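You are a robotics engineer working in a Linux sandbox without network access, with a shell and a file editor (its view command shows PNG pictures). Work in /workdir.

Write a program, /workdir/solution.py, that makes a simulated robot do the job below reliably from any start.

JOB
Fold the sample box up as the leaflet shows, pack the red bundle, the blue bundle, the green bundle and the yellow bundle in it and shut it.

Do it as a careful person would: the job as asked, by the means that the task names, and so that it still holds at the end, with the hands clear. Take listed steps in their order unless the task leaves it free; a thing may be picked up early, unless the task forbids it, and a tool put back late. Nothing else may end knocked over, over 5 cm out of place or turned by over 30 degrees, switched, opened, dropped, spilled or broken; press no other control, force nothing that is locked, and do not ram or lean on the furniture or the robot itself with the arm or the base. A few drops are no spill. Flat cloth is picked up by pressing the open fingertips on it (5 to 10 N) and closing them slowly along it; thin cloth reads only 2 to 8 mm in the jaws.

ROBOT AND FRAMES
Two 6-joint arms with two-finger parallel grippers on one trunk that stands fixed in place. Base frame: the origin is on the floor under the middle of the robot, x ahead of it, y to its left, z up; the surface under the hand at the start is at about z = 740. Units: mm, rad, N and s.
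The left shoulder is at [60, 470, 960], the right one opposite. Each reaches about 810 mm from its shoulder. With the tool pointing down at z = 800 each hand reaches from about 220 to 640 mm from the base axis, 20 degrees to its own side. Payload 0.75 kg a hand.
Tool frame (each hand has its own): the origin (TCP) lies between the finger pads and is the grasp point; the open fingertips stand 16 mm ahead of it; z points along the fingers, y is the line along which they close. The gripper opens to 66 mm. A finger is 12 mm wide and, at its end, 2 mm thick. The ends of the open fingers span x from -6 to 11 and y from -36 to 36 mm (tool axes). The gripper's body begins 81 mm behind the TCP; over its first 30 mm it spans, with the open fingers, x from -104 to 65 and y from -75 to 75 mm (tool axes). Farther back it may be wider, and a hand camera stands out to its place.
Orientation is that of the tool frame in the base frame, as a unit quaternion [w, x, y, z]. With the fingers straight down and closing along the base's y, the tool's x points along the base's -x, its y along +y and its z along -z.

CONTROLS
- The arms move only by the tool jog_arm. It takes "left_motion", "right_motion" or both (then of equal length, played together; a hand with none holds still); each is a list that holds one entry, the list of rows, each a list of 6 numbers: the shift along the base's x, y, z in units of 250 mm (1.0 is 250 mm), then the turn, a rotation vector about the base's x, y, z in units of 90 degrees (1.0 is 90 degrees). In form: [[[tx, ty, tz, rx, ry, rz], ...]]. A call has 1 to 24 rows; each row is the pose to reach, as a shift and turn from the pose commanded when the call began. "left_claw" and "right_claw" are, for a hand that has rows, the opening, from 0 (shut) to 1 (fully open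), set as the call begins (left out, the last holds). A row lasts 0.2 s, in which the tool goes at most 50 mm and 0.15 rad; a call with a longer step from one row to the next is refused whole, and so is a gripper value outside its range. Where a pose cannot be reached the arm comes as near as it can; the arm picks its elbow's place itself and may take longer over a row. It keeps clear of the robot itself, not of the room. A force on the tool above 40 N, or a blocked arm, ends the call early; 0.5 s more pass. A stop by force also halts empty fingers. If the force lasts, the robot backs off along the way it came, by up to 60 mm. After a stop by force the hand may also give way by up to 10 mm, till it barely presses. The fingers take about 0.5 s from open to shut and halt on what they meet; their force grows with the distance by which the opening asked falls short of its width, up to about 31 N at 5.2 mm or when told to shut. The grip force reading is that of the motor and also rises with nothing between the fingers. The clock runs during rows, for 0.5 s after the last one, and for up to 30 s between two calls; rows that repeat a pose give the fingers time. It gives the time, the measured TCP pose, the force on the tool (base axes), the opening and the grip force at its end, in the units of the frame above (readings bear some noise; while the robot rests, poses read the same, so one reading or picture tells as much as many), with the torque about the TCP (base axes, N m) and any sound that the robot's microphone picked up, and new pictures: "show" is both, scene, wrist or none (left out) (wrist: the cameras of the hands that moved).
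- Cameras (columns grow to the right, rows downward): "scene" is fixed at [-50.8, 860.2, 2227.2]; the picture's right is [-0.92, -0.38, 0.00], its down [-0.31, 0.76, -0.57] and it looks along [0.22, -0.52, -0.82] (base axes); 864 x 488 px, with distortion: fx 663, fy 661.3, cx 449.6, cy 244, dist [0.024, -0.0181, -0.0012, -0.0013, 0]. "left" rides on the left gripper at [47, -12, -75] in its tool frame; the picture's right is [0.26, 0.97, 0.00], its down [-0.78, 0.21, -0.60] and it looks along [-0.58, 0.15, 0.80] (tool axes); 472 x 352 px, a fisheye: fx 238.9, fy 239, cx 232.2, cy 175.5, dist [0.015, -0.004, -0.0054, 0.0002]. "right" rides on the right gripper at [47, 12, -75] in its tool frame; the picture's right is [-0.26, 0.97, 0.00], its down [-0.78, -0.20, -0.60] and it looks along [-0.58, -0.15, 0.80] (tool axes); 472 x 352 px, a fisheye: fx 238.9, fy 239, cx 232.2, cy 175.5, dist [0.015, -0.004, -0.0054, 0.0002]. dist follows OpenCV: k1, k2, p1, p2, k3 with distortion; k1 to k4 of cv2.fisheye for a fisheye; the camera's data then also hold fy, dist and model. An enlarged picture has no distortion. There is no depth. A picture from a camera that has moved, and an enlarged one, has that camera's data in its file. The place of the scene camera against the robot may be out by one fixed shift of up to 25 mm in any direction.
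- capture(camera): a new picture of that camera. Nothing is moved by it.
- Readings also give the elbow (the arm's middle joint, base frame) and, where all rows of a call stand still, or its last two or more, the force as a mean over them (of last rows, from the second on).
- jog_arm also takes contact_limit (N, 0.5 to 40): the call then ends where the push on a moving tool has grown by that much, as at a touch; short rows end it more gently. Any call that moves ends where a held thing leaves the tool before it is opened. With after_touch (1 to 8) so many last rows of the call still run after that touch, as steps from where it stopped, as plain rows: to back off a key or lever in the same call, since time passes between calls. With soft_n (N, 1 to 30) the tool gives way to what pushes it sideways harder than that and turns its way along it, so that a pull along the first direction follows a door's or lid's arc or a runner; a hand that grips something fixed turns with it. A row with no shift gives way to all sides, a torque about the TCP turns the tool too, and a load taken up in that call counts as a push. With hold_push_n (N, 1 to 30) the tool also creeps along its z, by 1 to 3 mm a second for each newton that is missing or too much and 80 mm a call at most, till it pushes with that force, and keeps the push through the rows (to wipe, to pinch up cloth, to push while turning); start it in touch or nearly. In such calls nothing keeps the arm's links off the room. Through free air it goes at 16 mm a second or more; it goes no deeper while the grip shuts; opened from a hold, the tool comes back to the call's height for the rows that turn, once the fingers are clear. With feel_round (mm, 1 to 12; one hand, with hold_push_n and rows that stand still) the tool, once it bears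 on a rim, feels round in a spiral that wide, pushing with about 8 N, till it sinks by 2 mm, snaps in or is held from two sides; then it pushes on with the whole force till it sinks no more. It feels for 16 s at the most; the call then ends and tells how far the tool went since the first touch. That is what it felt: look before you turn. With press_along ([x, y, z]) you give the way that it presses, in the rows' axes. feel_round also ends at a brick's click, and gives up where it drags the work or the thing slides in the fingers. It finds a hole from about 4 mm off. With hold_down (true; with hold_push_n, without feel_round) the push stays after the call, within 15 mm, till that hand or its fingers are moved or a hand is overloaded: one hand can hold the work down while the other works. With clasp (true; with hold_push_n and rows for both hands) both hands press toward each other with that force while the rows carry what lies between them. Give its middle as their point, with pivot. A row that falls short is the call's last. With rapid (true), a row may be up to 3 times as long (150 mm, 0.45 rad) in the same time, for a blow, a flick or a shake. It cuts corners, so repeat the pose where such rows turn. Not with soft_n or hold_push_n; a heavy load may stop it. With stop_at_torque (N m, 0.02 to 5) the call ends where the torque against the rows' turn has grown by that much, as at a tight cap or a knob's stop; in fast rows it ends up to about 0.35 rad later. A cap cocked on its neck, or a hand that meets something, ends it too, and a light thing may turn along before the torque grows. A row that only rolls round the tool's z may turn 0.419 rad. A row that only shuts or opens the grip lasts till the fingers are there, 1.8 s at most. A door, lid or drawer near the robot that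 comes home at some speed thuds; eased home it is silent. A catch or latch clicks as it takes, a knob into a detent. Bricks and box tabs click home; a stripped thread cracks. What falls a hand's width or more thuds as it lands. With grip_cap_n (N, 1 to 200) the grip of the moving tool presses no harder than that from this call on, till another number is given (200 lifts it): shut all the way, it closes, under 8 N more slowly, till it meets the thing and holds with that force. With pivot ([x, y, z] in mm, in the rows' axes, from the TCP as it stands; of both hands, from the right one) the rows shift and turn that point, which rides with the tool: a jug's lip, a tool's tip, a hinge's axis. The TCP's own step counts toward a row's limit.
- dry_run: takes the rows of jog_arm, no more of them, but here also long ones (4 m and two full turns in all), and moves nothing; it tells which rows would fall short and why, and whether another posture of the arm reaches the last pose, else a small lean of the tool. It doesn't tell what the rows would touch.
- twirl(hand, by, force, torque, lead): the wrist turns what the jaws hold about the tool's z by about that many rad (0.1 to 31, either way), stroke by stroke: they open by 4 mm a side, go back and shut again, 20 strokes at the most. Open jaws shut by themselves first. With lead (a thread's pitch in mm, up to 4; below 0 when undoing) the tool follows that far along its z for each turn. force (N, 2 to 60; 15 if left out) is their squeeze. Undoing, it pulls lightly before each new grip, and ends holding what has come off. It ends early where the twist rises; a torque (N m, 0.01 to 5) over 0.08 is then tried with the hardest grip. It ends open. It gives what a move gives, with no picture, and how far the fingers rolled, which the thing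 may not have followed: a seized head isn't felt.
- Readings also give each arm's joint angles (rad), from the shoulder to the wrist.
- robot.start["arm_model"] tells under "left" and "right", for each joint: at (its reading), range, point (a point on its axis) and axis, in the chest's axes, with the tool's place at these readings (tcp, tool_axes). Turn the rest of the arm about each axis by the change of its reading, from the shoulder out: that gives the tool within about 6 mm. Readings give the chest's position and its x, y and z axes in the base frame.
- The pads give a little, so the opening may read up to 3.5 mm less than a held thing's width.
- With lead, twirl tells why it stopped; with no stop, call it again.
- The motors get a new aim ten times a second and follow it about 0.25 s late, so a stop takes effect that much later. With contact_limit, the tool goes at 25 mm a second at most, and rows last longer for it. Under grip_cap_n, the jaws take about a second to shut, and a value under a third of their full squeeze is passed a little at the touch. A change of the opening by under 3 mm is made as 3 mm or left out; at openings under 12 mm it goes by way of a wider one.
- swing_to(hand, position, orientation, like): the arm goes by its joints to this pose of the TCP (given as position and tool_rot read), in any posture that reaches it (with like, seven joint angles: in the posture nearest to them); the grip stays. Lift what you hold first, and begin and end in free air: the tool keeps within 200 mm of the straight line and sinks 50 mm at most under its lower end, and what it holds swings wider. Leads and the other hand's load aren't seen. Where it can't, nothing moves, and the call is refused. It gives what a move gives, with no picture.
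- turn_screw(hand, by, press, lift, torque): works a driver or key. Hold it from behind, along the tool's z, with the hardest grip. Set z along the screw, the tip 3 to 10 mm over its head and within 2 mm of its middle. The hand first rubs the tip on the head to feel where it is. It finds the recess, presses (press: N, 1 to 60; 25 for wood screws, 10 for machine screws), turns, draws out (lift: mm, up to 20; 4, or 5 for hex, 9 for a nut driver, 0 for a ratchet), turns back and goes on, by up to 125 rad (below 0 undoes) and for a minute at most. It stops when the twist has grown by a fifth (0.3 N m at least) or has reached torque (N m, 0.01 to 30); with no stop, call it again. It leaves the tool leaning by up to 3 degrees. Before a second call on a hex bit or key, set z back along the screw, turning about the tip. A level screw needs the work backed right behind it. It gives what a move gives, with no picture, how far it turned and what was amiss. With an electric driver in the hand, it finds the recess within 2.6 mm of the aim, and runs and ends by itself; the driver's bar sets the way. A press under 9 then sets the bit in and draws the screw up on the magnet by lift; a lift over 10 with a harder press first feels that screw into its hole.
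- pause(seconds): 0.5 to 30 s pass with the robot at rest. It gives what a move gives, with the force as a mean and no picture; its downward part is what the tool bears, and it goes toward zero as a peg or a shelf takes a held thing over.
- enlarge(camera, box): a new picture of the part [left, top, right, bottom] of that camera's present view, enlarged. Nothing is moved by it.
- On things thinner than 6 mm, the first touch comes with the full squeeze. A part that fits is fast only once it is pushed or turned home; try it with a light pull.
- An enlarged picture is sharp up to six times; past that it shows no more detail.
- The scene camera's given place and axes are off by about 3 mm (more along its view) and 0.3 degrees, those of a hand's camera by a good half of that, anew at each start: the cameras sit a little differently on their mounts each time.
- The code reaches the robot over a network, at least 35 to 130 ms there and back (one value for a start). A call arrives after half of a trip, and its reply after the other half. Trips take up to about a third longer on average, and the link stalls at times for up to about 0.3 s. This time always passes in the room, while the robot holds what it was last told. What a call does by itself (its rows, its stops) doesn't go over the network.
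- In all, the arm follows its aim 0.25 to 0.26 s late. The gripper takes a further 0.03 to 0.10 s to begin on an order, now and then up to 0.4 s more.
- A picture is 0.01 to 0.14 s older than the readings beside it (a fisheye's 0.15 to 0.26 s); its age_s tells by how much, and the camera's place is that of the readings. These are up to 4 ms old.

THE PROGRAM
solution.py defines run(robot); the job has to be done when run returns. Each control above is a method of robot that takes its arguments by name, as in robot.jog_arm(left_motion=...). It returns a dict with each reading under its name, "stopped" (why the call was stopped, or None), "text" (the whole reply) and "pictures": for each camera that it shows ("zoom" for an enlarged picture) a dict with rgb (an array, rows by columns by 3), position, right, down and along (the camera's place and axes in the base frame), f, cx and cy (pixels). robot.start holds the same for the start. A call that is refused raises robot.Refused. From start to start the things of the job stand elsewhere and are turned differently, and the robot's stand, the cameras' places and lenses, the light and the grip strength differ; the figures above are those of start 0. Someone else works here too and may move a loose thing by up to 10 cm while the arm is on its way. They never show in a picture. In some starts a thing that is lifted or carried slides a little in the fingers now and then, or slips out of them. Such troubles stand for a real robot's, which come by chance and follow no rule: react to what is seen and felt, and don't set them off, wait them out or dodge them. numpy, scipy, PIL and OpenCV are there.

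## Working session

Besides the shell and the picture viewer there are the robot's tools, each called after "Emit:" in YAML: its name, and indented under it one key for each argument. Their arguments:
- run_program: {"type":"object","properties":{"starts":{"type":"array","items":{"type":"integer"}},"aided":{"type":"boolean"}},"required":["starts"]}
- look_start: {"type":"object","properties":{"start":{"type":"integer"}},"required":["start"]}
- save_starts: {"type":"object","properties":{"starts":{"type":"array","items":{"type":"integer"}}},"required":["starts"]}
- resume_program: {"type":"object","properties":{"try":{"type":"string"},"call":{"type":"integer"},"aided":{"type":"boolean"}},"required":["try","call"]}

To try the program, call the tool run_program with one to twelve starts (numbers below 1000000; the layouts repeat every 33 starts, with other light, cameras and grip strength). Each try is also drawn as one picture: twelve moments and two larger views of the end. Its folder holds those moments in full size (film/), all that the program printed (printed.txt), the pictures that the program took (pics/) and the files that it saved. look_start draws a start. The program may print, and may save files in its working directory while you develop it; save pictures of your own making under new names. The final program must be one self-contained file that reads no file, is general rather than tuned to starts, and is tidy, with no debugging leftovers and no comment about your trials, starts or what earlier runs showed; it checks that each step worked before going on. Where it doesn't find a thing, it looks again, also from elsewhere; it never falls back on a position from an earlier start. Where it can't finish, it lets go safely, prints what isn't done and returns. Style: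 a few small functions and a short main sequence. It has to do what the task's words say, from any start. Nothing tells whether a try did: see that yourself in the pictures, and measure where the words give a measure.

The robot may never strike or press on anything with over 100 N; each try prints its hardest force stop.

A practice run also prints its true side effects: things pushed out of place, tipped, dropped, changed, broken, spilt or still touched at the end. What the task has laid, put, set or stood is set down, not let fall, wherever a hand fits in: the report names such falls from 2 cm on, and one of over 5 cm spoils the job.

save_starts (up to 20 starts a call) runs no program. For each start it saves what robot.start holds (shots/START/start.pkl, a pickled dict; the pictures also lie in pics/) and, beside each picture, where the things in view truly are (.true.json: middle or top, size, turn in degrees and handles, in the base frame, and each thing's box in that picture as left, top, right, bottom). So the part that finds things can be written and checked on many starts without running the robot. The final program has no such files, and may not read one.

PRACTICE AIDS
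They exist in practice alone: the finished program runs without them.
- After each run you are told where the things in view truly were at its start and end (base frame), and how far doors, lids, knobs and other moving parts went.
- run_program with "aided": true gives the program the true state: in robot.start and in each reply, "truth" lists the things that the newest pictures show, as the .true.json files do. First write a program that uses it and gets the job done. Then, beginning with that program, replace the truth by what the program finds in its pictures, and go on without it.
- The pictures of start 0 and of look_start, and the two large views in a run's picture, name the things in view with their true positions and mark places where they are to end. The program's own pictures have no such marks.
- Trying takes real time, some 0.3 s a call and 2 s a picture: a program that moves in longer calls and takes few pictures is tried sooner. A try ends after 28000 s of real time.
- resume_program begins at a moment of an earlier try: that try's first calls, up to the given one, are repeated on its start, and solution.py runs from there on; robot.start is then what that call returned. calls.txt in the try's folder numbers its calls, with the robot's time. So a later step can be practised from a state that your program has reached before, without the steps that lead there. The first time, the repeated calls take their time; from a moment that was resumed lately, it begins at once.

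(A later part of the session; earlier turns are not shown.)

View /tmp/sheet0.png

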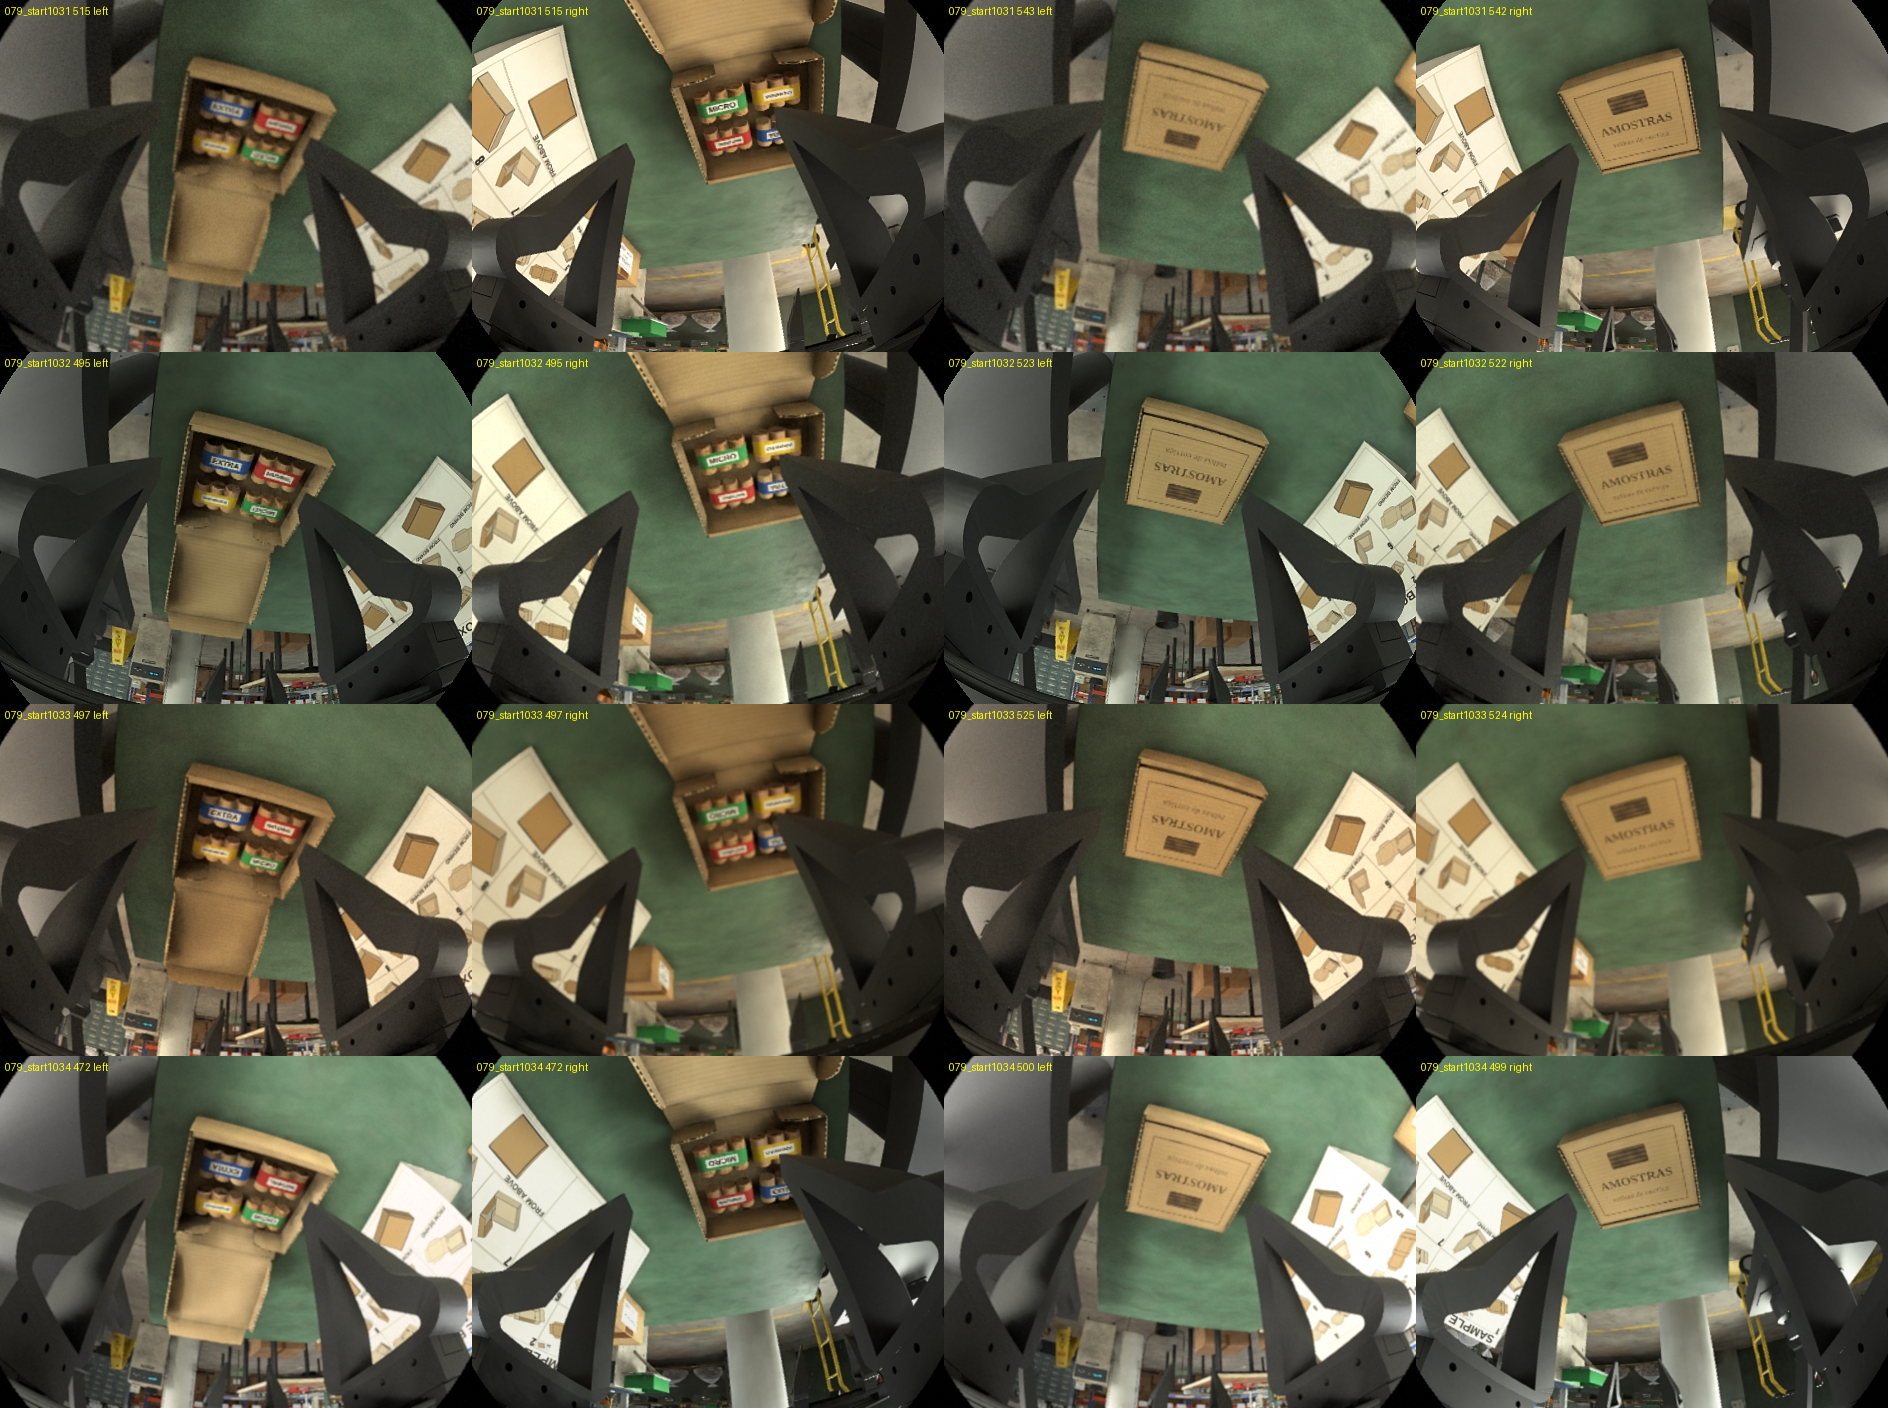

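View /tmp/sheet1.png

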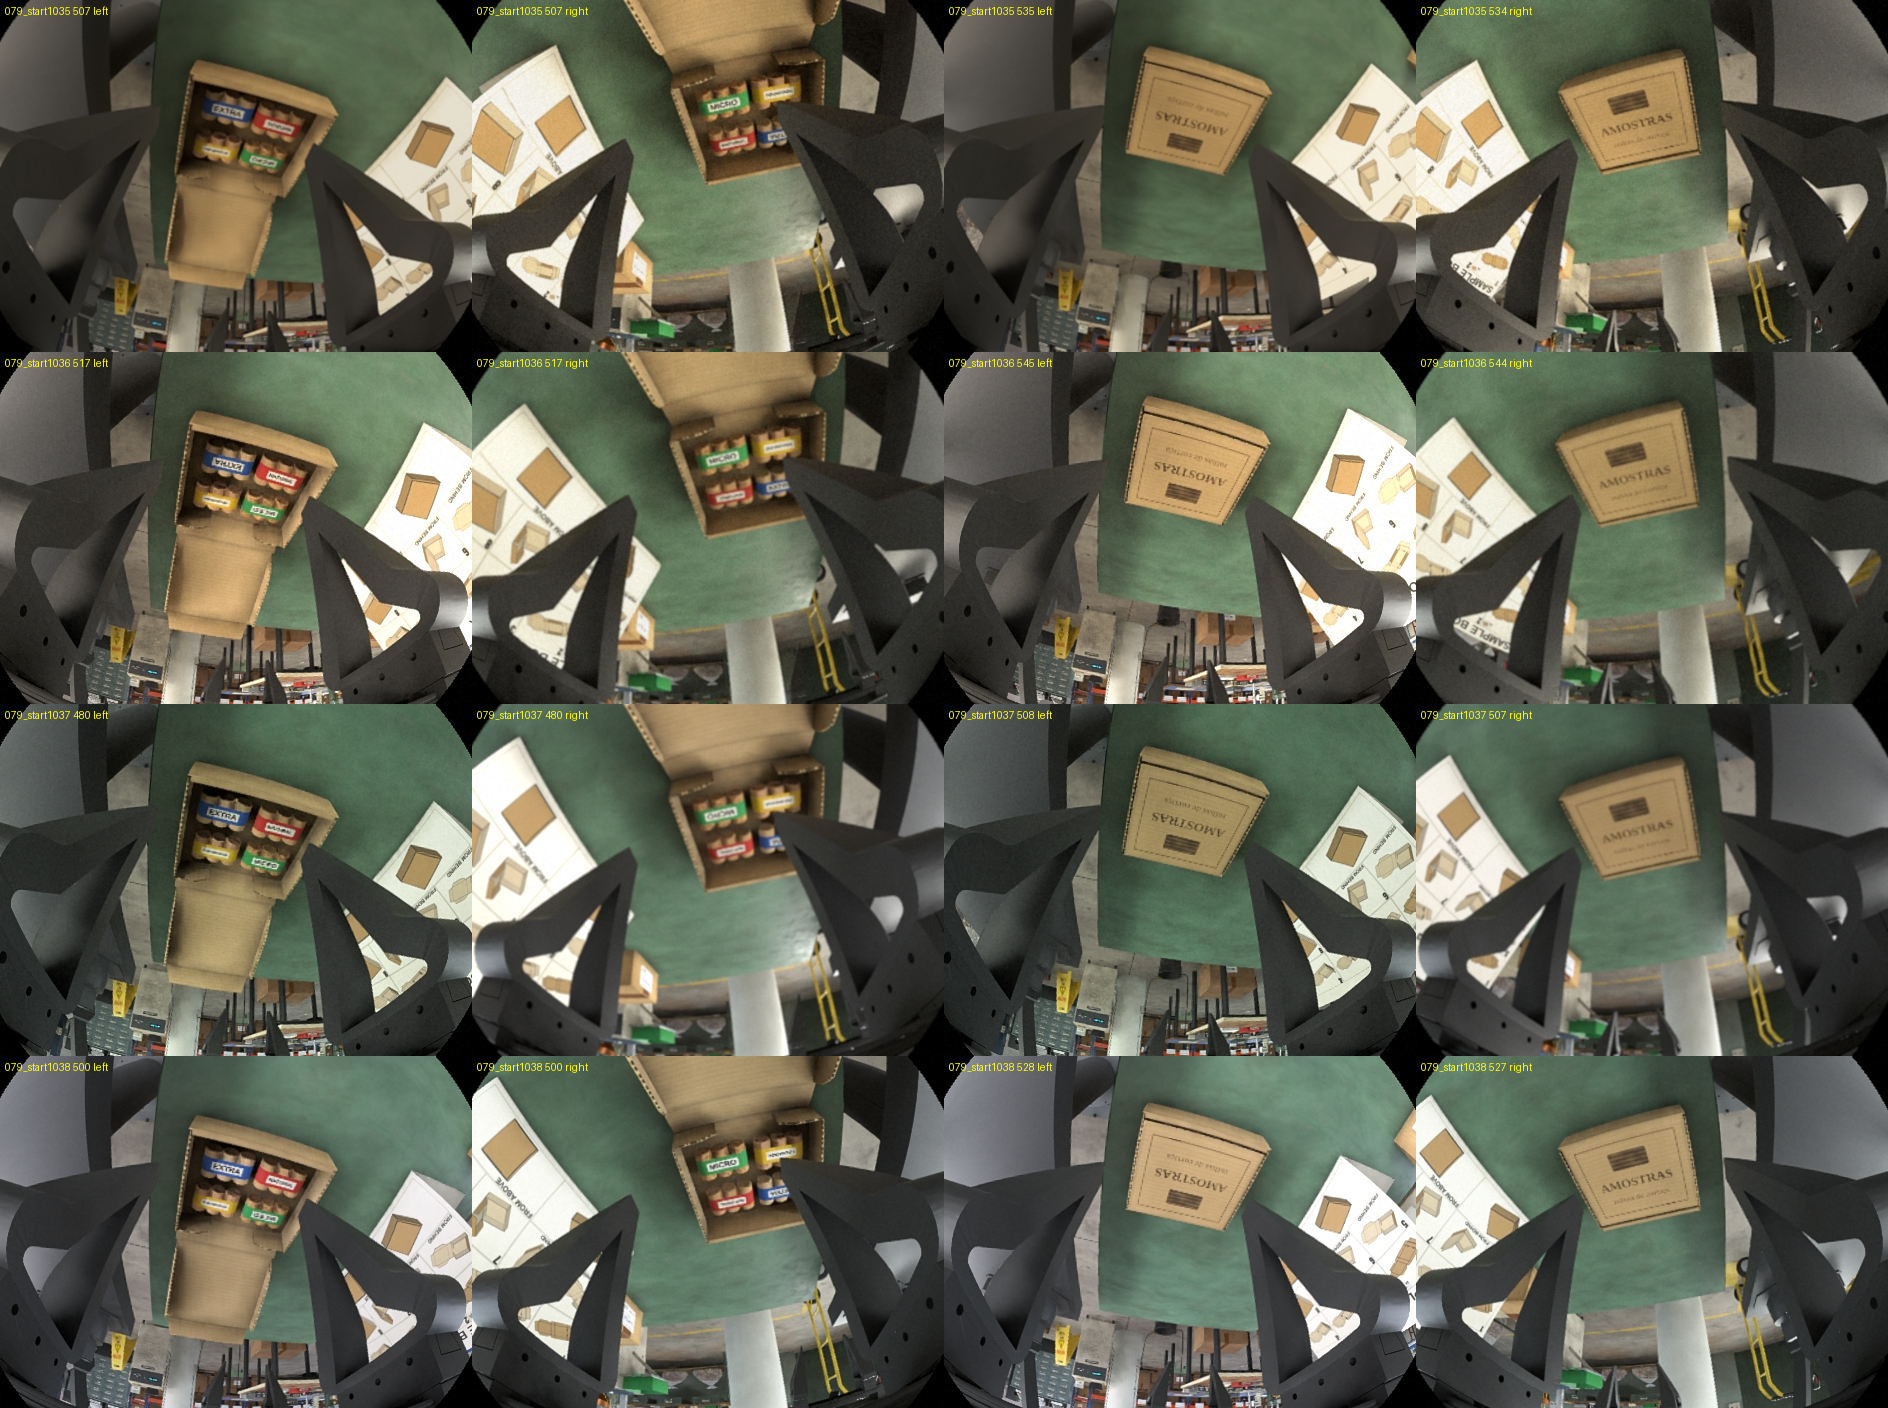

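View /tmp/sheet2.png

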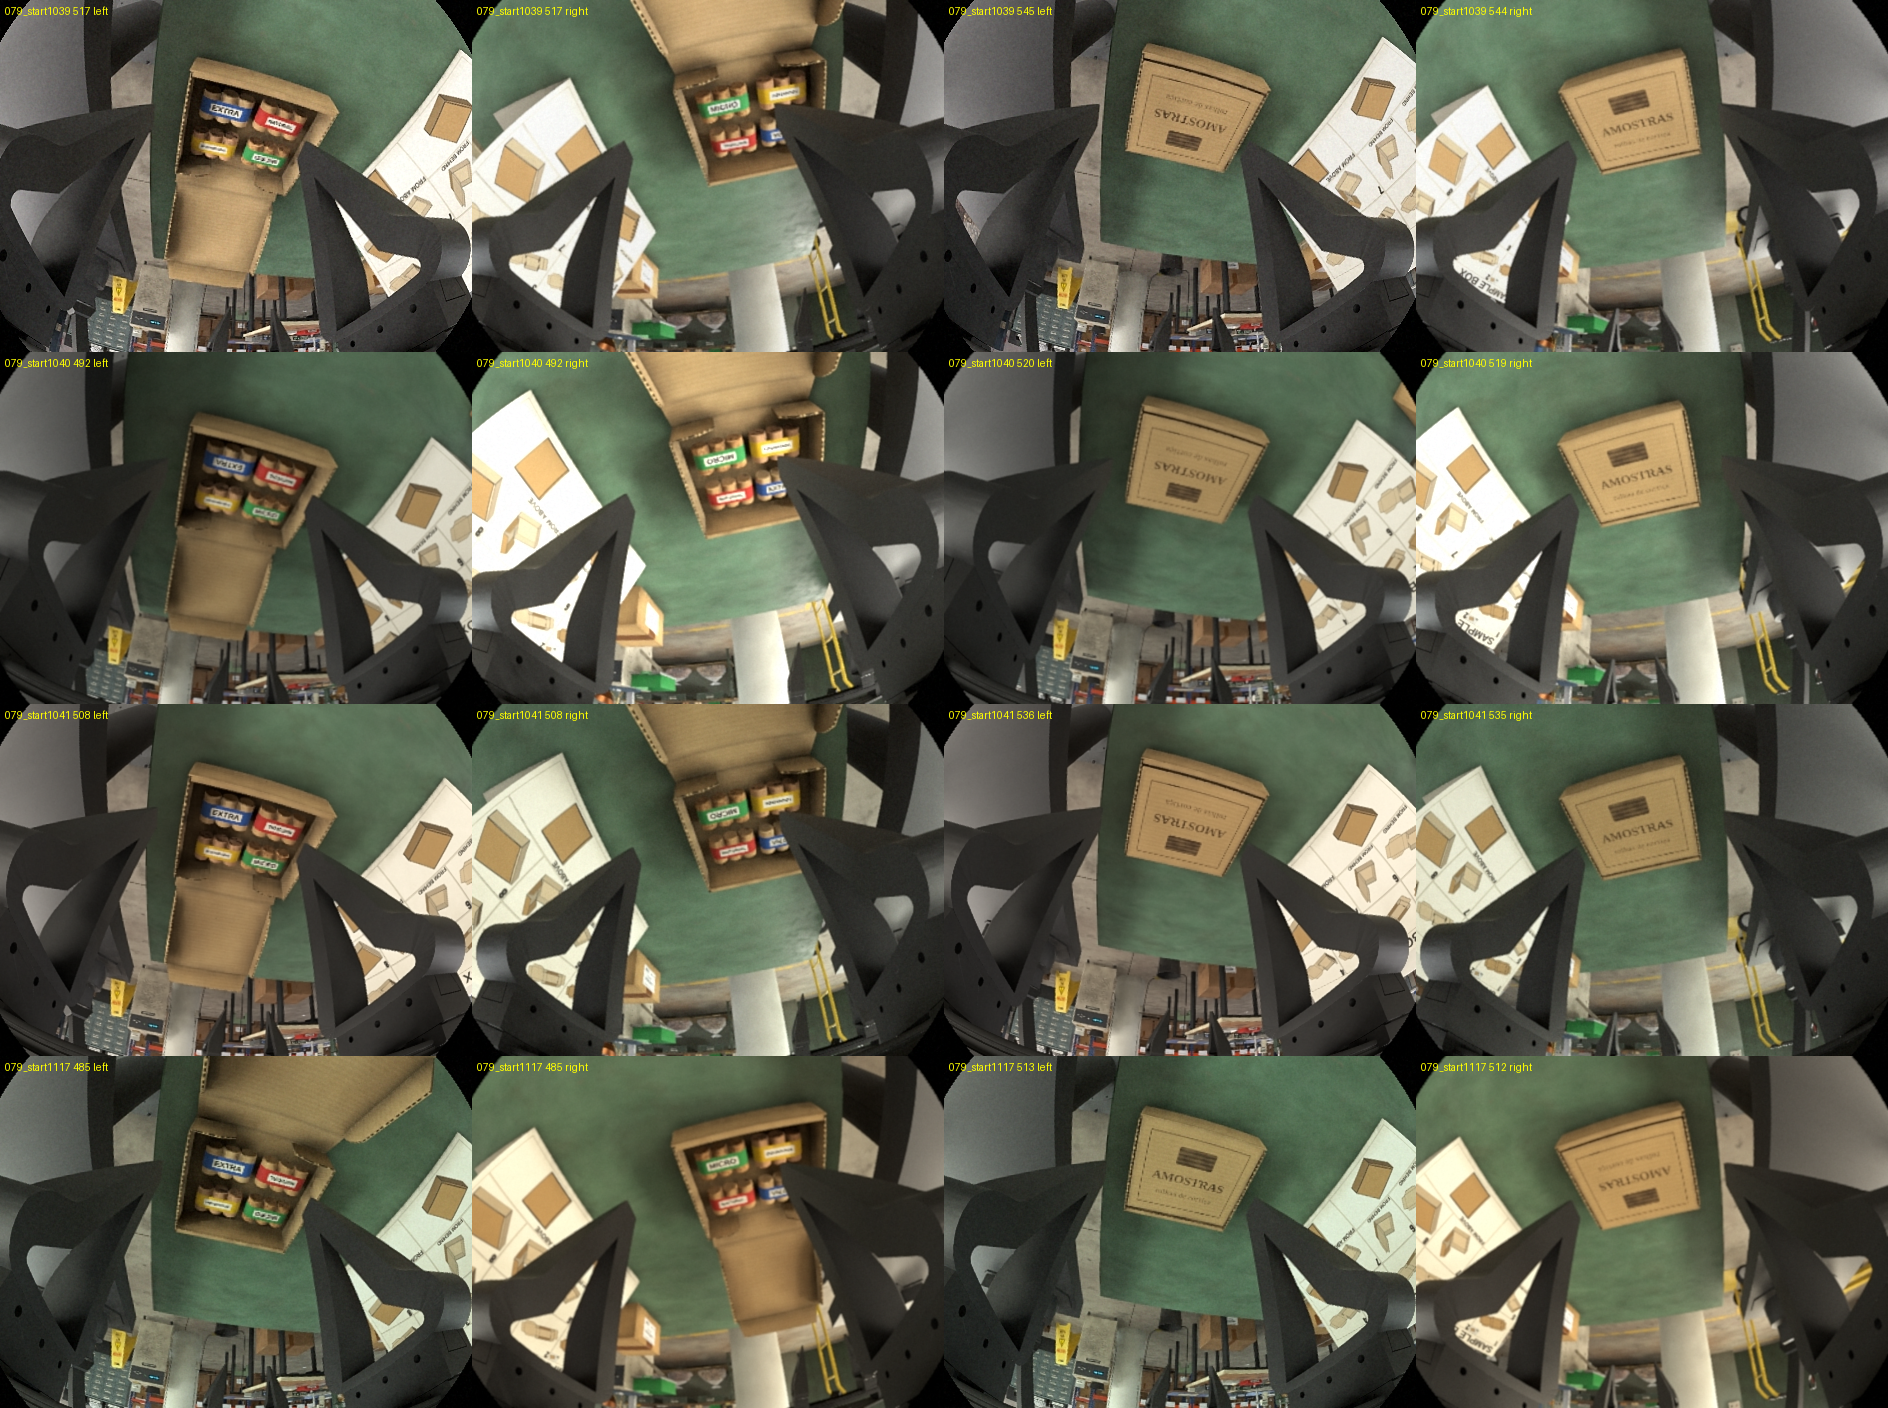

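View /workdir/runs/079_start1033/film.png

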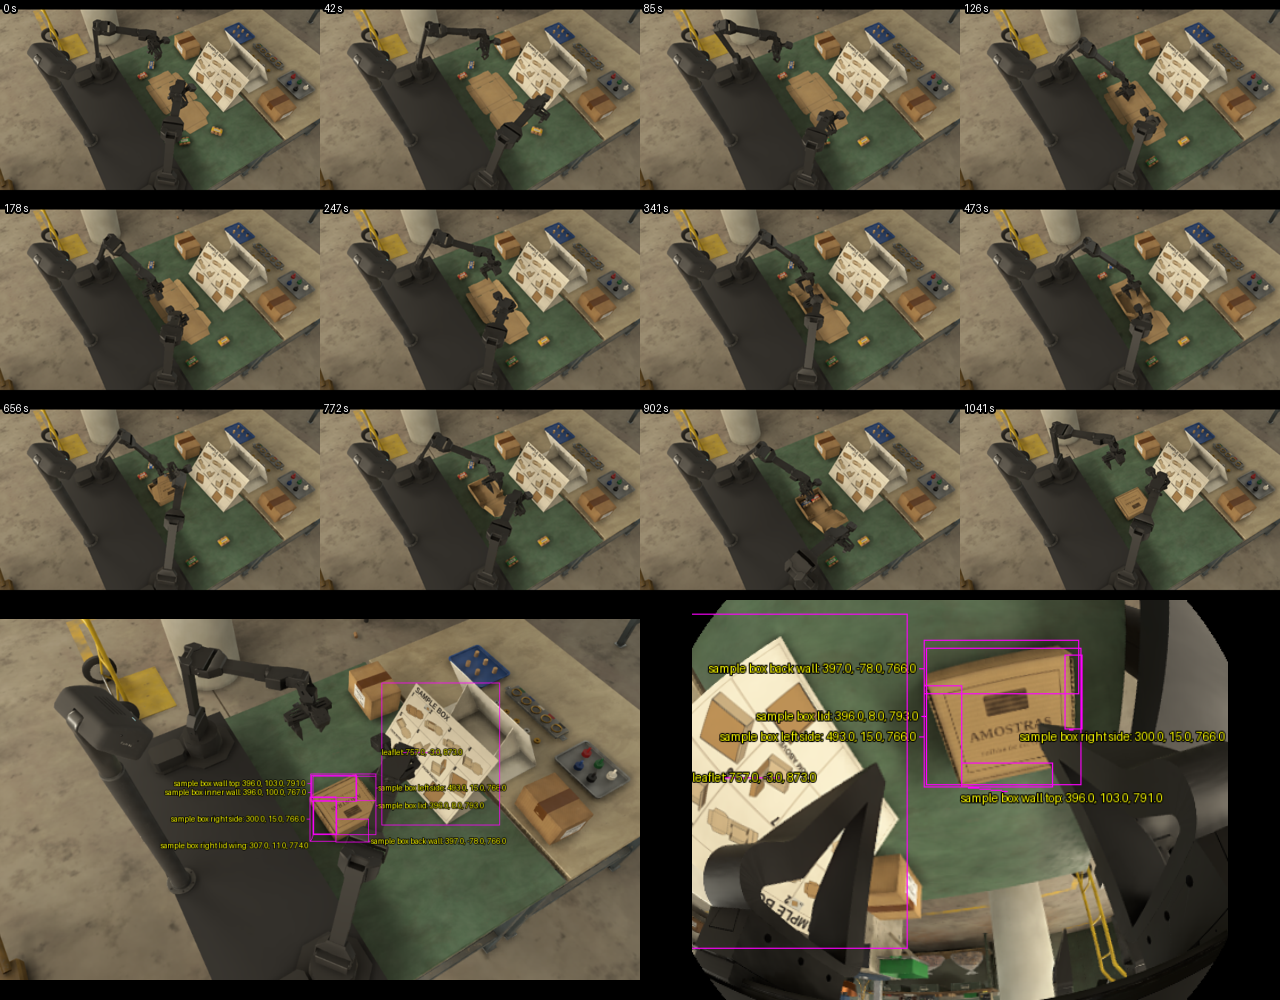

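Emit:
run_program:
  starts: [1042,1043,1044,1045,1046,1047,1048,1049,1050,1052,1053,1054]

```text
start 1042: the program ran to its end; ended at 1096 s after 485 calls; force stops 0; side effects: none; picture: runs/080_start1042/film.png
truly, at the start (base frame, mm): sample box middle [471.0, 48.0, 741.0], turned -180.0 degrees; bundle middle [394.0, 378.0, 752.0], turned -57.0 degrees; sample box inside top [471.0, 47.0, 743.0], turned -180.0 degrees; bundle middle [603.0, 317.0, 752.0], turned 173.0 degrees; bundle middle [289.0, -259.0, 752.0], turned 100.0 degrees; bundle middle [428.0, -421.0, 752.0], turned -117.0 degrees; sample box right lid wing middle [361.0, -182.0, 741.0], turned to 0.0 degrees (shut 90.0, open 0.0); sample box right back ear middle [350.0, -68.0, 741.0], turned to 0.0 degrees (shut 90.0, open 0.0); sample box lid middle [472.0, -179.0, 741.0], turned to 0.0 degrees (shut 90.0, open 0.0); sample box back wall middle [471.0, -68.0, 741.0], turned to -0.0 degrees (shut 90.0, open 0.0); sample box right front ear middle [350.0, 166.0, 741.0], turned to -0.0 degrees (shut 90.0, open 0.0); sample box right side middle [350.0, 48.0, 741.0], turned to 0.0 degrees (shut 90.0, open 0.0); sample box inner wall middle [471.0, 220.0, 741.0], turned to 0.0 degrees (shut 90.0, open 0.0); sample box wall top middle [471.0, 193.0, 741.0], turned to -0.0 degrees (shut 90.0, open 0.0); sample box front wall middle [471.0, 165.0, 741.0], turned to -0.0 degrees (shut 90.0, open 0.0); sample box lid flap middle [472.0, -285.0, 741.0], turned to 0.0 degrees (shut 90.0, open 0.0)
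truly, at the end (base frame, mm): sample box wall top middle [382.0, 99.0, 791.0], turned to 88.7 degrees (shut 90.0, open 0.0); sample box lid flap middle [382.0, 91.0, 770.0], turned to 87.3 degrees (shut 90.0, open 0.0); sample box front wall middle [382.0, 102.0, 766.0], turned to 89.4 degrees (shut 90.0, open 0.0); sample box back wall middle [382.0, -82.0, 766.0], turned to 87.6 degrees (shut 90.0, open 0.0); sample box inner wall middle [382.0, 95.0, 767.0], turned to 90.5 degrees (shut 90.0, open 0.0); sample box lid middle [382.0, 3.0, 790.0], turned to 92.4 degrees (shut 90.0, open 0.0); sample box right lid wing middle [291.0, 7.0, 771.0], turned to 93.2 degrees (shut 90.0, open 0.0); sample box right side middle [286.0, 10.0, 766.0], turned to 90.0 degrees (shut 90.0, open 0.0); sample box left side middle [479.0, 10.0, 766.0], turned to 90.0 degrees (shut 90.0, open 0.0); leaflet middle [742.0, 43.0, 873.0], turned -87.0 degrees
truly, parts that move: sample box right lid wing turns from 90 (shut) to 0 (open) degrees: 0 at the start, 0 to 160.7 on the way, 93.2 at the end; sample box right back ear turns from 90 (shut) to 0 (open) degrees: 0 at the start, -68.2 to 165.3 on the way, 91.3 at the end; sample box lid turns from 90 (shut) to 0 (open) degrees: 0 at the start, -1.1 to 92.4 on the way, 92.4 at the end; sample box back wall turns from 90 (shut) to 0 (open) degrees: -0 at the start, -0 to 90.5 on the way, 87.6 at the end; sample box right front ear turns from 90 (shut) to 0 (open) degrees: -0 at the start, -68.3 to 148 on the way, 89.6 at the end; sample box right side turns from 90 (shut) to 0 (open) degrees: 0 at the start, 0 to 157.7 on the way, 90 at the end; sample box inner wall turns from 90 (shut) to 0 (open) degrees: 0 at the start, 0 to 110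 on the way, 90.5 at the end; sample box wall top turns from 90 (shut) to 0 (open) degrees: -0 at the start, -0.5 to 97.3 on the way, 88.7 at the end
The box is folded, packed and shut.

start 1043: the program ran to its end; ended at 1056 s after 466 calls; force stops 0; side effects: none; picture: runs/080_start1043/film.png
truly, at the start (base frame, mm): sample box middle [438.0, 91.0, 741.0], turned -178.0 degrees; bundle middle [325.0, 331.0, 752.0], turned 113.0 degrees; sample box inside top [438.0, 89.0, 743.0], turned -178.0 degrees; bundle middle [402.0, 433.0, 752.0], turned 61.0 degrees; bundle middle [323.0, -301.0, 752.0], turned 93.0 degrees; bundle middle [534.0, -432.0, 752.0], turned 53.0 degrees; sample box right front ear middle [313.0, 204.0, 741.0], turned to -0.0 degrees (shut 90.0, open 0.0); sample box front wall middle [434.0, 207.0, 741.0], turned to -0.0 degrees (shut 90.0, open 0.0); sample box wall top middle [433.0, 235.0, 741.0], turned to -0.0 degrees (shut 90.0, open 0.0); sample box inner wall middle [432.0, 262.0, 741.0], turned to 0.0 degrees (shut 90.0, open 0.0); sample box right side middle [317.0, 87.0, 741.0], turned to 0.0 degrees (shut 90.0, open 0.0); sample box right back ear middle [321.0, -29.0, 741.0], turned to 0.0 degrees (shut 90.0, open 0.0); sample box right lid wing middle [334.0, -143.0, 741.0], turned to 0.0 degrees (shut 90.0, open 0.0); sample box back wall middle [442.0, -25.0, 741.0], turned to -0.0 degrees (shut 90.0, open 0.0); sample box lid middle [445.0, -136.0, 741.0], turned to 0.0 degrees (shut 90.0, open 0.0); sample box left front ear middle [555.0, 212.0, 741.0], turned to -0.0 degrees (shut 90.0, open 0.0)
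truly, at the end (base frame, mm): sample box wall top middle [386.0, 110.0, 791.0], turned to 89.2 degrees (shut 90.0, open 0.0); sample box lid flap middle [386.0, 101.0, 770.0], turned to 87.5 degrees (shut 90.0, open 0.0); sample box front wall middle [386.0, 113.0, 766.0], turned to 89.4 degrees (shut 90.0, open 0.0); sample box inner wall middle [386.0, 106.0, 767.0], turned to 90.0 degrees (shut 90.0, open 0.0); sample box back wall middle [387.0, -71.0, 766.0], turned to 87.8 degrees (shut 90.0, open 0.0); sample box lid middle [387.0, 14.0, 790.0], turned to 92.2 degrees (shut 90.0, open 0.0); sample box right lid wing middle [296.0, 17.0, 771.0], turned to 94.6 degrees (shut 90.0, open 0.0); sample box right side middle [290.0, 20.0, 766.0], turned to 89.9 degrees (shut 90.0, open 0.0); sample box left side middle [483.0, 22.0, 766.0], turned to 90.0 degrees (shut 90.0, open 0.0); leaflet middle [801.0, -88.0, 873.0], turned -91.0 degrees
truly, parts that move: sample box right front ear turns from 90 (shut) to 0 (open) degrees: -0 at the start, -39.9 to 149.6 on the way, 89.6 at the end; sample box front wall turns from 90 (shut) to 0 (open) degrees: -0 at the start, -0.1 to 90.5 on the way, 89.4 at the end; sample box wall top turns from 90 (shut) to 0 (open) degrees: -0 at the start, -0.1 to 97.2 on the way, 89.2 at the end; sample box inner wall turns from 90 (shut) to 0 (open) degrees: 0 at the start, 0 to 109.9 on the way, 90 at the end; sample box right side turns from 90 (shut) to 0 (open) degrees: 0 at the start, 0 to 149.6 on the way, 89.9 at the end; sample box right back ear turns from 90 (shut) to 0 (open) degrees: 0 at the start, -39.9 to 164.1 on the way, 93.2 at the end; sample box right lid wing turns from 90 (shut) to 0 (open) degrees: 0 at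 the start, 0 to 163.2 on the way, 94.6 at the end; sample box back wall turns from 90 (shut) to 0 (open) degrees: -0 at the start, -0 to 90.6 on the way, 87.8 at the end
The box is folded, packed and shut.

start 1044: the program ran to its end; ended at 1100 s after 499 calls; force stops 1, the hardest at 48 N; side effects: none; picture: runs/080_start1044/film.png
truly, at the start (base frame, mm): sample box middle [446.0, 106.0, 741.0], turned -175.0 degrees; bundle middle [626.0, 315.0, 752.0], turned -42.0 degrees; sample box inside top [446.0, 105.0, 743.0], turned -175.0 degrees; bundle middle [574.0, 430.0, 752.0], turned -37.0 degrees; bundle middle [374.0, -328.0, 752.0], turned -35.0 degrees; bundle middle [485.0, -338.0, 752.0], turned -70.0 degrees; sample box inner wall middle [430.0, 277.0, 741.0], turned to 0.0 degrees (shut 90.0, open 0.0); sample box wall top middle [432.0, 250.0, 741.0], turned to -0.0 degrees (shut 90.0, open 0.0); sample box front wall middle [435.0, 222.0, 741.0], turned to -0.0 degrees (shut 90.0, open 0.0); sample box right front ear middle [314.0, 212.0, 741.0], turned to -0.0 degrees (shut 90.0, open 0.0); sample box right back ear middle [337.0, -20.0, 741.0], turned to 0.0 degrees (shut 90.0, open 0.0); sample box right lid wing middle [357.0, -134.0, 741.0], turned to 0.0 degrees (shut 90.0, open 0.0); sample box left front ear middle [555.0, 235.0, 741.0], turned to -0.0 degrees (shut 90.0, open 0.0); sample box right side middle [325.0, 95.0, 741.0], turned to 0.0 degrees (shut 90.0, open 0.0); sample box back wall middle [457.0, -9.0, 741.0], turned to -0.0 degrees (shut 90.0, open 0.0); sample box lid middle [468.0, -120.0, 741.0], turned to 0.0 degrees (shut 90.0, open 0.0)
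truly, at the end (base frame, mm): sample box wall top middle [390.0, 101.0, 791.0], turned to 88.4 degrees (shut 90.0, open 0.0); sample box lid flap middle [390.0, 93.0, 770.0], turned to 87.4 degrees (shut 90.0, open 0.0); sample box front wall middle [390.0, 104.0, 766.0], turned to 89.4 degrees (shut 90.0, open 0.0); sample box back wall middle [389.0, -80.0, 766.0], turned to 87.8 degrees (shut 90.0, open 0.0); sample box inner wall middle [390.0, 97.0, 767.0], turned to 90.8 degrees (shut 90.0, open 0.0); sample box lid middle [389.0, 5.0, 790.0], turned to 92.3 degrees (shut 90.0, open 0.0); sample box right lid wing middle [299.0, 9.0, 771.0], turned to 94.3 degrees (shut 90.0, open 0.0); sample box right side middle [293.0, 12.0, 766.0], turned to 89.9 degrees (shut 90.0, open 0.0); sample box left side middle [486.0, 12.0, 766.0], turned to 89.9 degrees (shut 90.0, open 0.0); leaflet middle [743.0, -51.0, 873.0], turned -104.0 degrees
truly, parts that move: sample box inner wall turns from 90 (shut) to 0 (open) degrees: 0 at the start, 0 to 109.6 on the way, 90.8 at the end; sample box wall top turns from 90 (shut) to 0 (open) degrees: -0 at the start, -0.2 to 97.6 on the way, 88.4 at the end; sample box front wall turns from 90 (shut) to 0 (open) degrees: -0 at the start, -0.1 to 90.5 on the way, 89.4 at the end; sample box right front ear turns from 90 (shut) to 0 (open) degrees: -0 at the start, -50.8 to 151.8 on the way, 89.6 at the end; sample box right back ear turns from 90 (shut) to 0 (open) degrees: 0 at the start, -50.8 to 165.6 on the way, 92.7 at the end; sample box right lid wing turns from 90 (shut) to 0 (open) degrees: 0 at the start, 0 to 162.7 on the way, 94.3 at the end; sample box left front ear turns from 90 (shut) to 0 (open) degrees: -0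 at the start, -74.9 to 147.6 on the way, 89.6 at the end; sample box right side turns from 90 (shut) to 0 (open) degrees: 0 at the start, 0 to 152.6 on the way, 89.9 at the end
Trouble in trying to start the creases: stopped in row 3 (right hand): the force on the tool passed its limit at 48 N (the readings are from after the stop); the commanded pose is now the measured one
The box is folded, packed and shut.

start 1045: the program ran to its end; ended at 1102 s after 486 calls; force stops 0; side effects: none; picture: runs/080_start1045/film.png
truly, at the start (base frame, mm): sample box middle [466.0, 53.0, 741.0], turned -178.0 degrees; bundle middle [357.0, 374.0, 752.0], turned 55.0 degrees; sample box inside top [466.0, 51.0, 743.0], turned -178.0 degrees; bundle middle [468.0, 373.0, 752.0], turned -111.0 degrees; bundle middle [384.0, -366.0, 752.0], turned 105.0 degrees; bundle middle [566.0, -363.0, 752.0], turned 108.0 degrees; sample box right back ear middle [350.0, -68.0, 741.0], turned to 0.0 degrees (shut 90.0, open 0.0); sample box right lid wing middle [365.0, -183.0, 741.0], turned to 0.0 degrees (shut 90.0, open 0.0); sample box right front ear middle [340.0, 165.0, 741.0], turned to -0.0 degrees (shut 90.0, open 0.0); sample box back wall middle [471.0, -64.0, 741.0], turned to -0.0 degrees (shut 90.0, open 0.0); sample box right side middle [345.0, 47.0, 741.0], turned to 0.0 degrees (shut 90.0, open 0.0); sample box lid middle [476.0, -175.0, 741.0], turned to 0.0 degrees (shut 90.0, open 0.0); sample box front wall middle [461.0, 169.0, 741.0], turned to -0.0 degrees (shut 90.0, open 0.0); sample box wall top middle [459.0, 197.0, 741.0], turned to -0.0 degrees (shut 90.0, open 0.0); sample box inner wall middle [458.0, 224.0, 741.0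], turned to 0.0 degrees (shut 90.0, open 0.0); sample box lid flap middle [480.0, -281.0, 741.0], turned to 0.0 degrees (shut 90.0, open 0.0)
truly, at the end (base frame, mm): sample box wall top middle [384.0, 106.0, 791.0], turned to 87.0 degrees (shut 90.0, open 0.0); sample box lid flap middle [384.0, 98.0, 777.0], turned to 89.1 degrees (shut 90.0, open 0.0); sample box front wall middle [383.0, 109.0, 766.0], turned to 89.4 degrees (shut 90.0, open 0.0); sample box back wall middle [386.0, -75.0, 766.0], turned to 87.6 degrees (shut 90.0, open 0.0); sample box lid middle [385.0, 11.0, 794.0], turned to 90.2 degrees (shut 90.0, open 0.0); sample box right side middle [289.0, 16.0, 766.0], turned to 91.5 degrees (shut 90.0, open 0.0); sample box left side middle [481.0, 19.0, 766.0], turned to 90.0 degrees (shut 90.0, open 0.0); leaflet middle [793.0, 10.0, 873.0], turned -89.0 degrees
truly, parts that move: sample box right back ear turns from 90 (shut) to 0 (open) degrees: 0 at the start, -71.6 to 165.9 on the way, 93.6 at the end; sample box right lid wing turns from 90 (shut) to 0 (open) degrees: 0 at the start, 0 to 164.2 on the way, 95.2 at the end; sample box right front ear turns from 90 (shut) to 0 (open) degrees: -0 at the start, -71.7 to 153.8 on the way, 89.6 at the end; sample box back wall turns from 90 (shut) to 0 (open) degrees: -0 at the start, -0 to 90.5 on the way, 87.6 at the end; sample box right side turns from 90 (shut) to 0 (open) degrees: 0 at the start, 0 to 158.7 on the way, 91.5 at the end; sample box lid turns from 90 (shut) to 0 (open) degrees: 0 at the start, -1.1 to 90.2 on the way, 90.2 at the end; sample box front wall turns from 90 (shut) to 0 (open) degrees: -0 at the start, -0.1 to 90.5 on the way, 89.4 at the end; sample box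 wall top turns from 90 (shut) to 0 (open) degrees: -0 at the start, -0.3 to 97.5 on the way, 87 at the end
The box is folded, packed and shut.

start 1046: the program ran to its end; ended at 1005 s after 442 calls; force stops 0; side effects: none; picture: runs/080_start1046/film.png
truly, at the start (base frame, mm): sample box middle [402.0, 55.0, 741.0], turned 158.0 degrees; bundle middle [690.0, 148.0, 752.0], turned 115.0 degrees; sample box inside top [401.0, 53.0, 743.0], turned 158.0 degrees; bundle middle [560.0, 290.0, 752.0], turned 94.0 degrees; bundle middle [342.0, -419.0, 752.0], turned 167.0 degrees; bundle middle [472.0, -479.0, 752.0], turned 178.0 degrees; sample box left lid wing middle [421.0, -201.0, 741.0], turned to 0.0 degrees (shut 90.0, open 0.0); sample box right side middle [289.0, 99.0, 741.0], turned to 0.0 degrees (shut 90.0, open 0.0); sample box lid flap middle [280.0, -256.0, 741.0], turned to 0.0 degrees (shut 90.0, open 0.0); sample box right front ear middle [332.0, 208.0, 741.0], turned to -0.0 degrees (shut 90.0, open 0.0); sample box right back ear middle [247.0, -9.0, 741.0], turned to 0.0 degrees (shut 90.0, open 0.0); sample box lid middle [319.0, -157.0, 741.0], turned to 0.0 degrees (shut 90.0, open 0.0); sample box front wall middle [445.0, 163.0, 741.0], turned to -0.0 degrees (shut 90.0, open 0.0); sample box back wall middle [359.0, -54.0, 741.0], turned to -0.0 degrees (shut 90.0, open 0.0); sample box wall top middle [455.0, 189.0, 741.0], turned to -0.0 degrees (shut 90.0, open 0.0); sample box left back ear middle [472.0, -97.0, 741.0], turned to 0.0 degrees (shut 90.0, open 0.0)
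truly, at the end (base frame, mm): sample box wall top middle [388.0, 105.0, 791.0], turned to 88.2 degrees (shut 90.0, open 0.0); sample box lid flap middle [388.0, 97.0, 770.0], turned to 87.0 degrees (shut 90.0, open 0.0); sample box front wall middle [388.0, 108.0, 766.0], turned to 89.4 degrees (shut 90.0, open 0.0); sample box inner wall middle [388.0, 101.0, 767.0], turned to 90.9 degrees (shut 90.0, open 0.0); sample box back wall middle [388.0, -76.0, 766.0], turned to 87.5 degrees (shut 90.0, open 0.0); sample box lid middle [388.0, 10.0, 790.0], turned to 92.6 degrees (shut 90.0, open 0.0); sample box right lid wing middle [298.0, 13.0, 771.0], turned to 95.7 degrees (shut 90.0, open 0.0); sample box right side middle [292.0, 17.0, 766.0], turned to 90.2 degrees (shut 90.0, open 0.0); sample box left side middle [484.0, 17.0, 766.0], turned to 90.0 degrees (shut 90.0, open 0.0); leaflet middle [710.0, -140.0, 873.0], turned -89.0 degrees
truly, parts that move: sample box left lid wing turns from 90 (shut) to 0 (open) degrees: 0 at the start, 0 to 165.8 on the way, 95.9 at the end; sample box right side turns from 90 (shut) to 0 (open) degrees: 0 at the start, 0 to 156.1 on the way, 90.2 at the end; sample box lid flap turns from 90 (shut) to 0 (open) degrees: 0 at the start, 0 to 111.4 on the way, 87 at the end; sample box right front ear turns from 90 (shut) to 0 (open) degrees: -0 at the start, -63 to 153.1 on the way, 89.6 at the end; sample box right back ear turns from 90 (shut) to 0 (open) degrees: 0 at the start, -62.9 to 161.4 on the way, 89.4 at the end; sample box lid turns from 90 (shut) to 0 (open) degrees: 0 at the start, -1.1 to 92.6 on the way, 92.6 at the end; sample box front wall turns from 90 (shut) to 0 (open) degrees: -0 at the start, -0.1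 to 90.5 on the way, 89.4 at the end; sample box back wall turns from 90 (shut) to 0 (open) degrees: -0 at the start, -0 to 90.6 on the way, 87.5 at the end
The box is folded, packed and shut.

start 1047: the program ran to its end; ended at 1018 s after 445 calls; force stops 0; side effects: none; picture: runs/080_start1047/film.png
truly, at the start (base frame, mm): sample box middle [385.0, 66.0, 741.0], turned 149.0 degrees; bundle middle [358.0, 404.0, 752.0], turned 30.0 degrees; sample box inside top [384.0, 64.0, 743.0], turned 149.0 degrees; bundle middle [676.0, 306.0, 752.0], turned 46.0 degrees; bundle middle [361.0, -326.0, 752.0], turned 84.0 degrees; bundle middle [487.0, -446.0, 752.0], turned -49.0 degrees; sample box right front ear middle [341.0, 229.0, 741.0], turned to -0.0 degrees (shut 90.0, open 0.0); sample box lid middle [268.0, -129.0, 741.0], turned to 0.0 degrees (shut 90.0, open 0.0); sample box left lid wing middle [361.0, -189.0, 741.0], turned to 0.0 degrees (shut 90.0, open 0.0); sample box front wall middle [444.0, 166.0, 741.0], turned to -0.0 degrees (shut 90.0, open 0.0); sample box back wall middle [325.0, -34.0, 741.0], turned to -0.0 degrees (shut 90.0, open 0.0); sample box wall top middle [459.0, 189.0, 741.0], turned to -0.0 degrees (shut 90.0, open 0.0); sample box left back ear middle [429.0, -96.0, 741.0], turned to 0.0 degrees (shut 90.0, open 0.0); sample box inner wall middle [473.0, 213.0, 741.0], turned to -0.0 degrees (shut 90.0, open 0.0); sample box right side middle [281.0, 128.0, 741.0], turned to 0.0 degrees (shut 90.0, open 0.0); sample box lid flap middle [213.0, -220.0, 741.0], turned to 0.0 degrees (shut 90.0, open 0.0)
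truly, at the end (base frame, mm): sample box wall top middle [389.0, 99.0, 791.0], turned to 89.0 degrees (shut 90.0, open 0.0); sample box lid flap middle [389.0, 91.0, 770.0], turned to 87.2 degrees (shut 90.0, open 0.0); sample box front wall middle [389.0, 103.0, 766.0], turned to 89.4 degrees (shut 90.0, open 0.0); sample box inner wall middle [389.0, 95.0, 767.0], turned to 90.1 degrees (shut 90.0, open 0.0); sample box back wall middle [386.0, -82.0, 766.0], turned to 87.5 degrees (shut 90.0, open 0.0); sample box lid middle [388.0, 4.0, 790.0], turned to 92.5 degrees (shut 90.0, open 0.0); sample box right lid wing middle [297.0, 8.0, 771.0], turned to 93.8 degrees (shut 90.0, open 0.0); sample box left lid wing middle [478.0, 6.0, 771.0], turned to 94.0 degrees (shut 90.0, open 0.0); sample box right side middle [291.0, 12.0, 766.0], turned to 89.9 degrees (shut 90.0, open 0.0); sample box left side middle [484.0, 9.0, 766.0], turned to 89.9 degrees (shut 90.0, open 0.0); leaflet middle [758.0, -69.0, 873.0], turned -83.0 degrees
truly, parts that move: sample box right front ear turns from 90 (shut) to 0 (open) degrees: -0 at the start, -51.3 to 152.4 on the way, 89.6 at the end; sample box lid turns from 90 (shut) to 0 (open) degrees: 0 at the start, -1.2 to 92.5 on the way, 92.5 at the end; sample box left lid wing turns from 90 (shut) to 0 (open) degrees: 0 at the start, 0 to 161.9 on the way, 94 at the end; sample box front wall turns from 90 (shut) to 0 (open) degrees: -0 at the start, -0.1 to 90.5 on the way, 89.4 at the end; sample box back wall turns from 90 (shut) to 0 (open) degrees: -0 at the start, -0 to 90.5 on the way, 87.5 at the end; sample box wall top turns from 90 (shut) to 0 (open) degrees: -0 at the start, -0.2 to 96.9 on the way, 89 at the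 end; sample box left back ear turns from 90 (shut) to 0 (open) degrees: 0 at the start, -68.6 to 158.4 on the way, 90.1 at the end; sample box inner wall turns from 90 (shut) to 0 (open) degrees: -0 at the start, -0 to 107.6 on the way, 90.1 at the end
The box is folded, packed and shut.

start 1048: the program ran to its end; ended at 1088 s after 491 calls; force stops 0; side effects: none; picture: runs/080_start1048/film.png
truly, at the start (base frame, mm): sample box middle [453.0, 109.0, 741.0], turned -176.0 degrees; bundle middle [413.0, 412.0, 752.0], turned -179.0 degrees; sample box inside top [453.0, 107.0, 743.0], turned -176.0 degrees; bundle middle [560.0, 478.0, 752.0], turned -29.0 degrees; bundle middle [342.0, -288.0, 752.0], turned -107.0 degrees; bundle middle [735.0, -295.0, 752.0], turned 83.0 degrees; sample box right lid wing middle [360.0, -130.0, 741.0], turned to 0.0 degrees (shut 90.0, open 0.0); sample box right back ear middle [341.0, -16.0, 741.0], turned to 0.0 degrees (shut 90.0, open 0.0); sample box lid middle [471.0, -118.0, 741.0], turned to 0.0 degrees (shut 90.0, open 0.0); sample box back wall middle [462.0, -7.0, 741.0], turned to -0.0 degrees (shut 90.0, open 0.0); sample box right front ear middle [323.0, 216.0, 741.0], turned to -0.0 degrees (shut 90.0, open 0.0); sample box right side middle [332.0, 99.0, 741.0], turned to 0.0 degrees (shut 90.0, open 0.0); sample box lid flap middle [479.0, -224.0, 741.0], turned to 0.0 degrees (shut 90.0, open 0.0); sample box front wall middle [444.0, 224.0, 741.0], turned to -0.0 degrees (shut 90.0, open 0.0); sample box wall top middle [442.0, 252.0, 741.0], turned to -0.0 degrees (shut 90.0, open 0.0); sample box inner wall middle [440.0, 280.0, 741.0], turned to 0.0 degrees (shut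 90.0, open 0.0)
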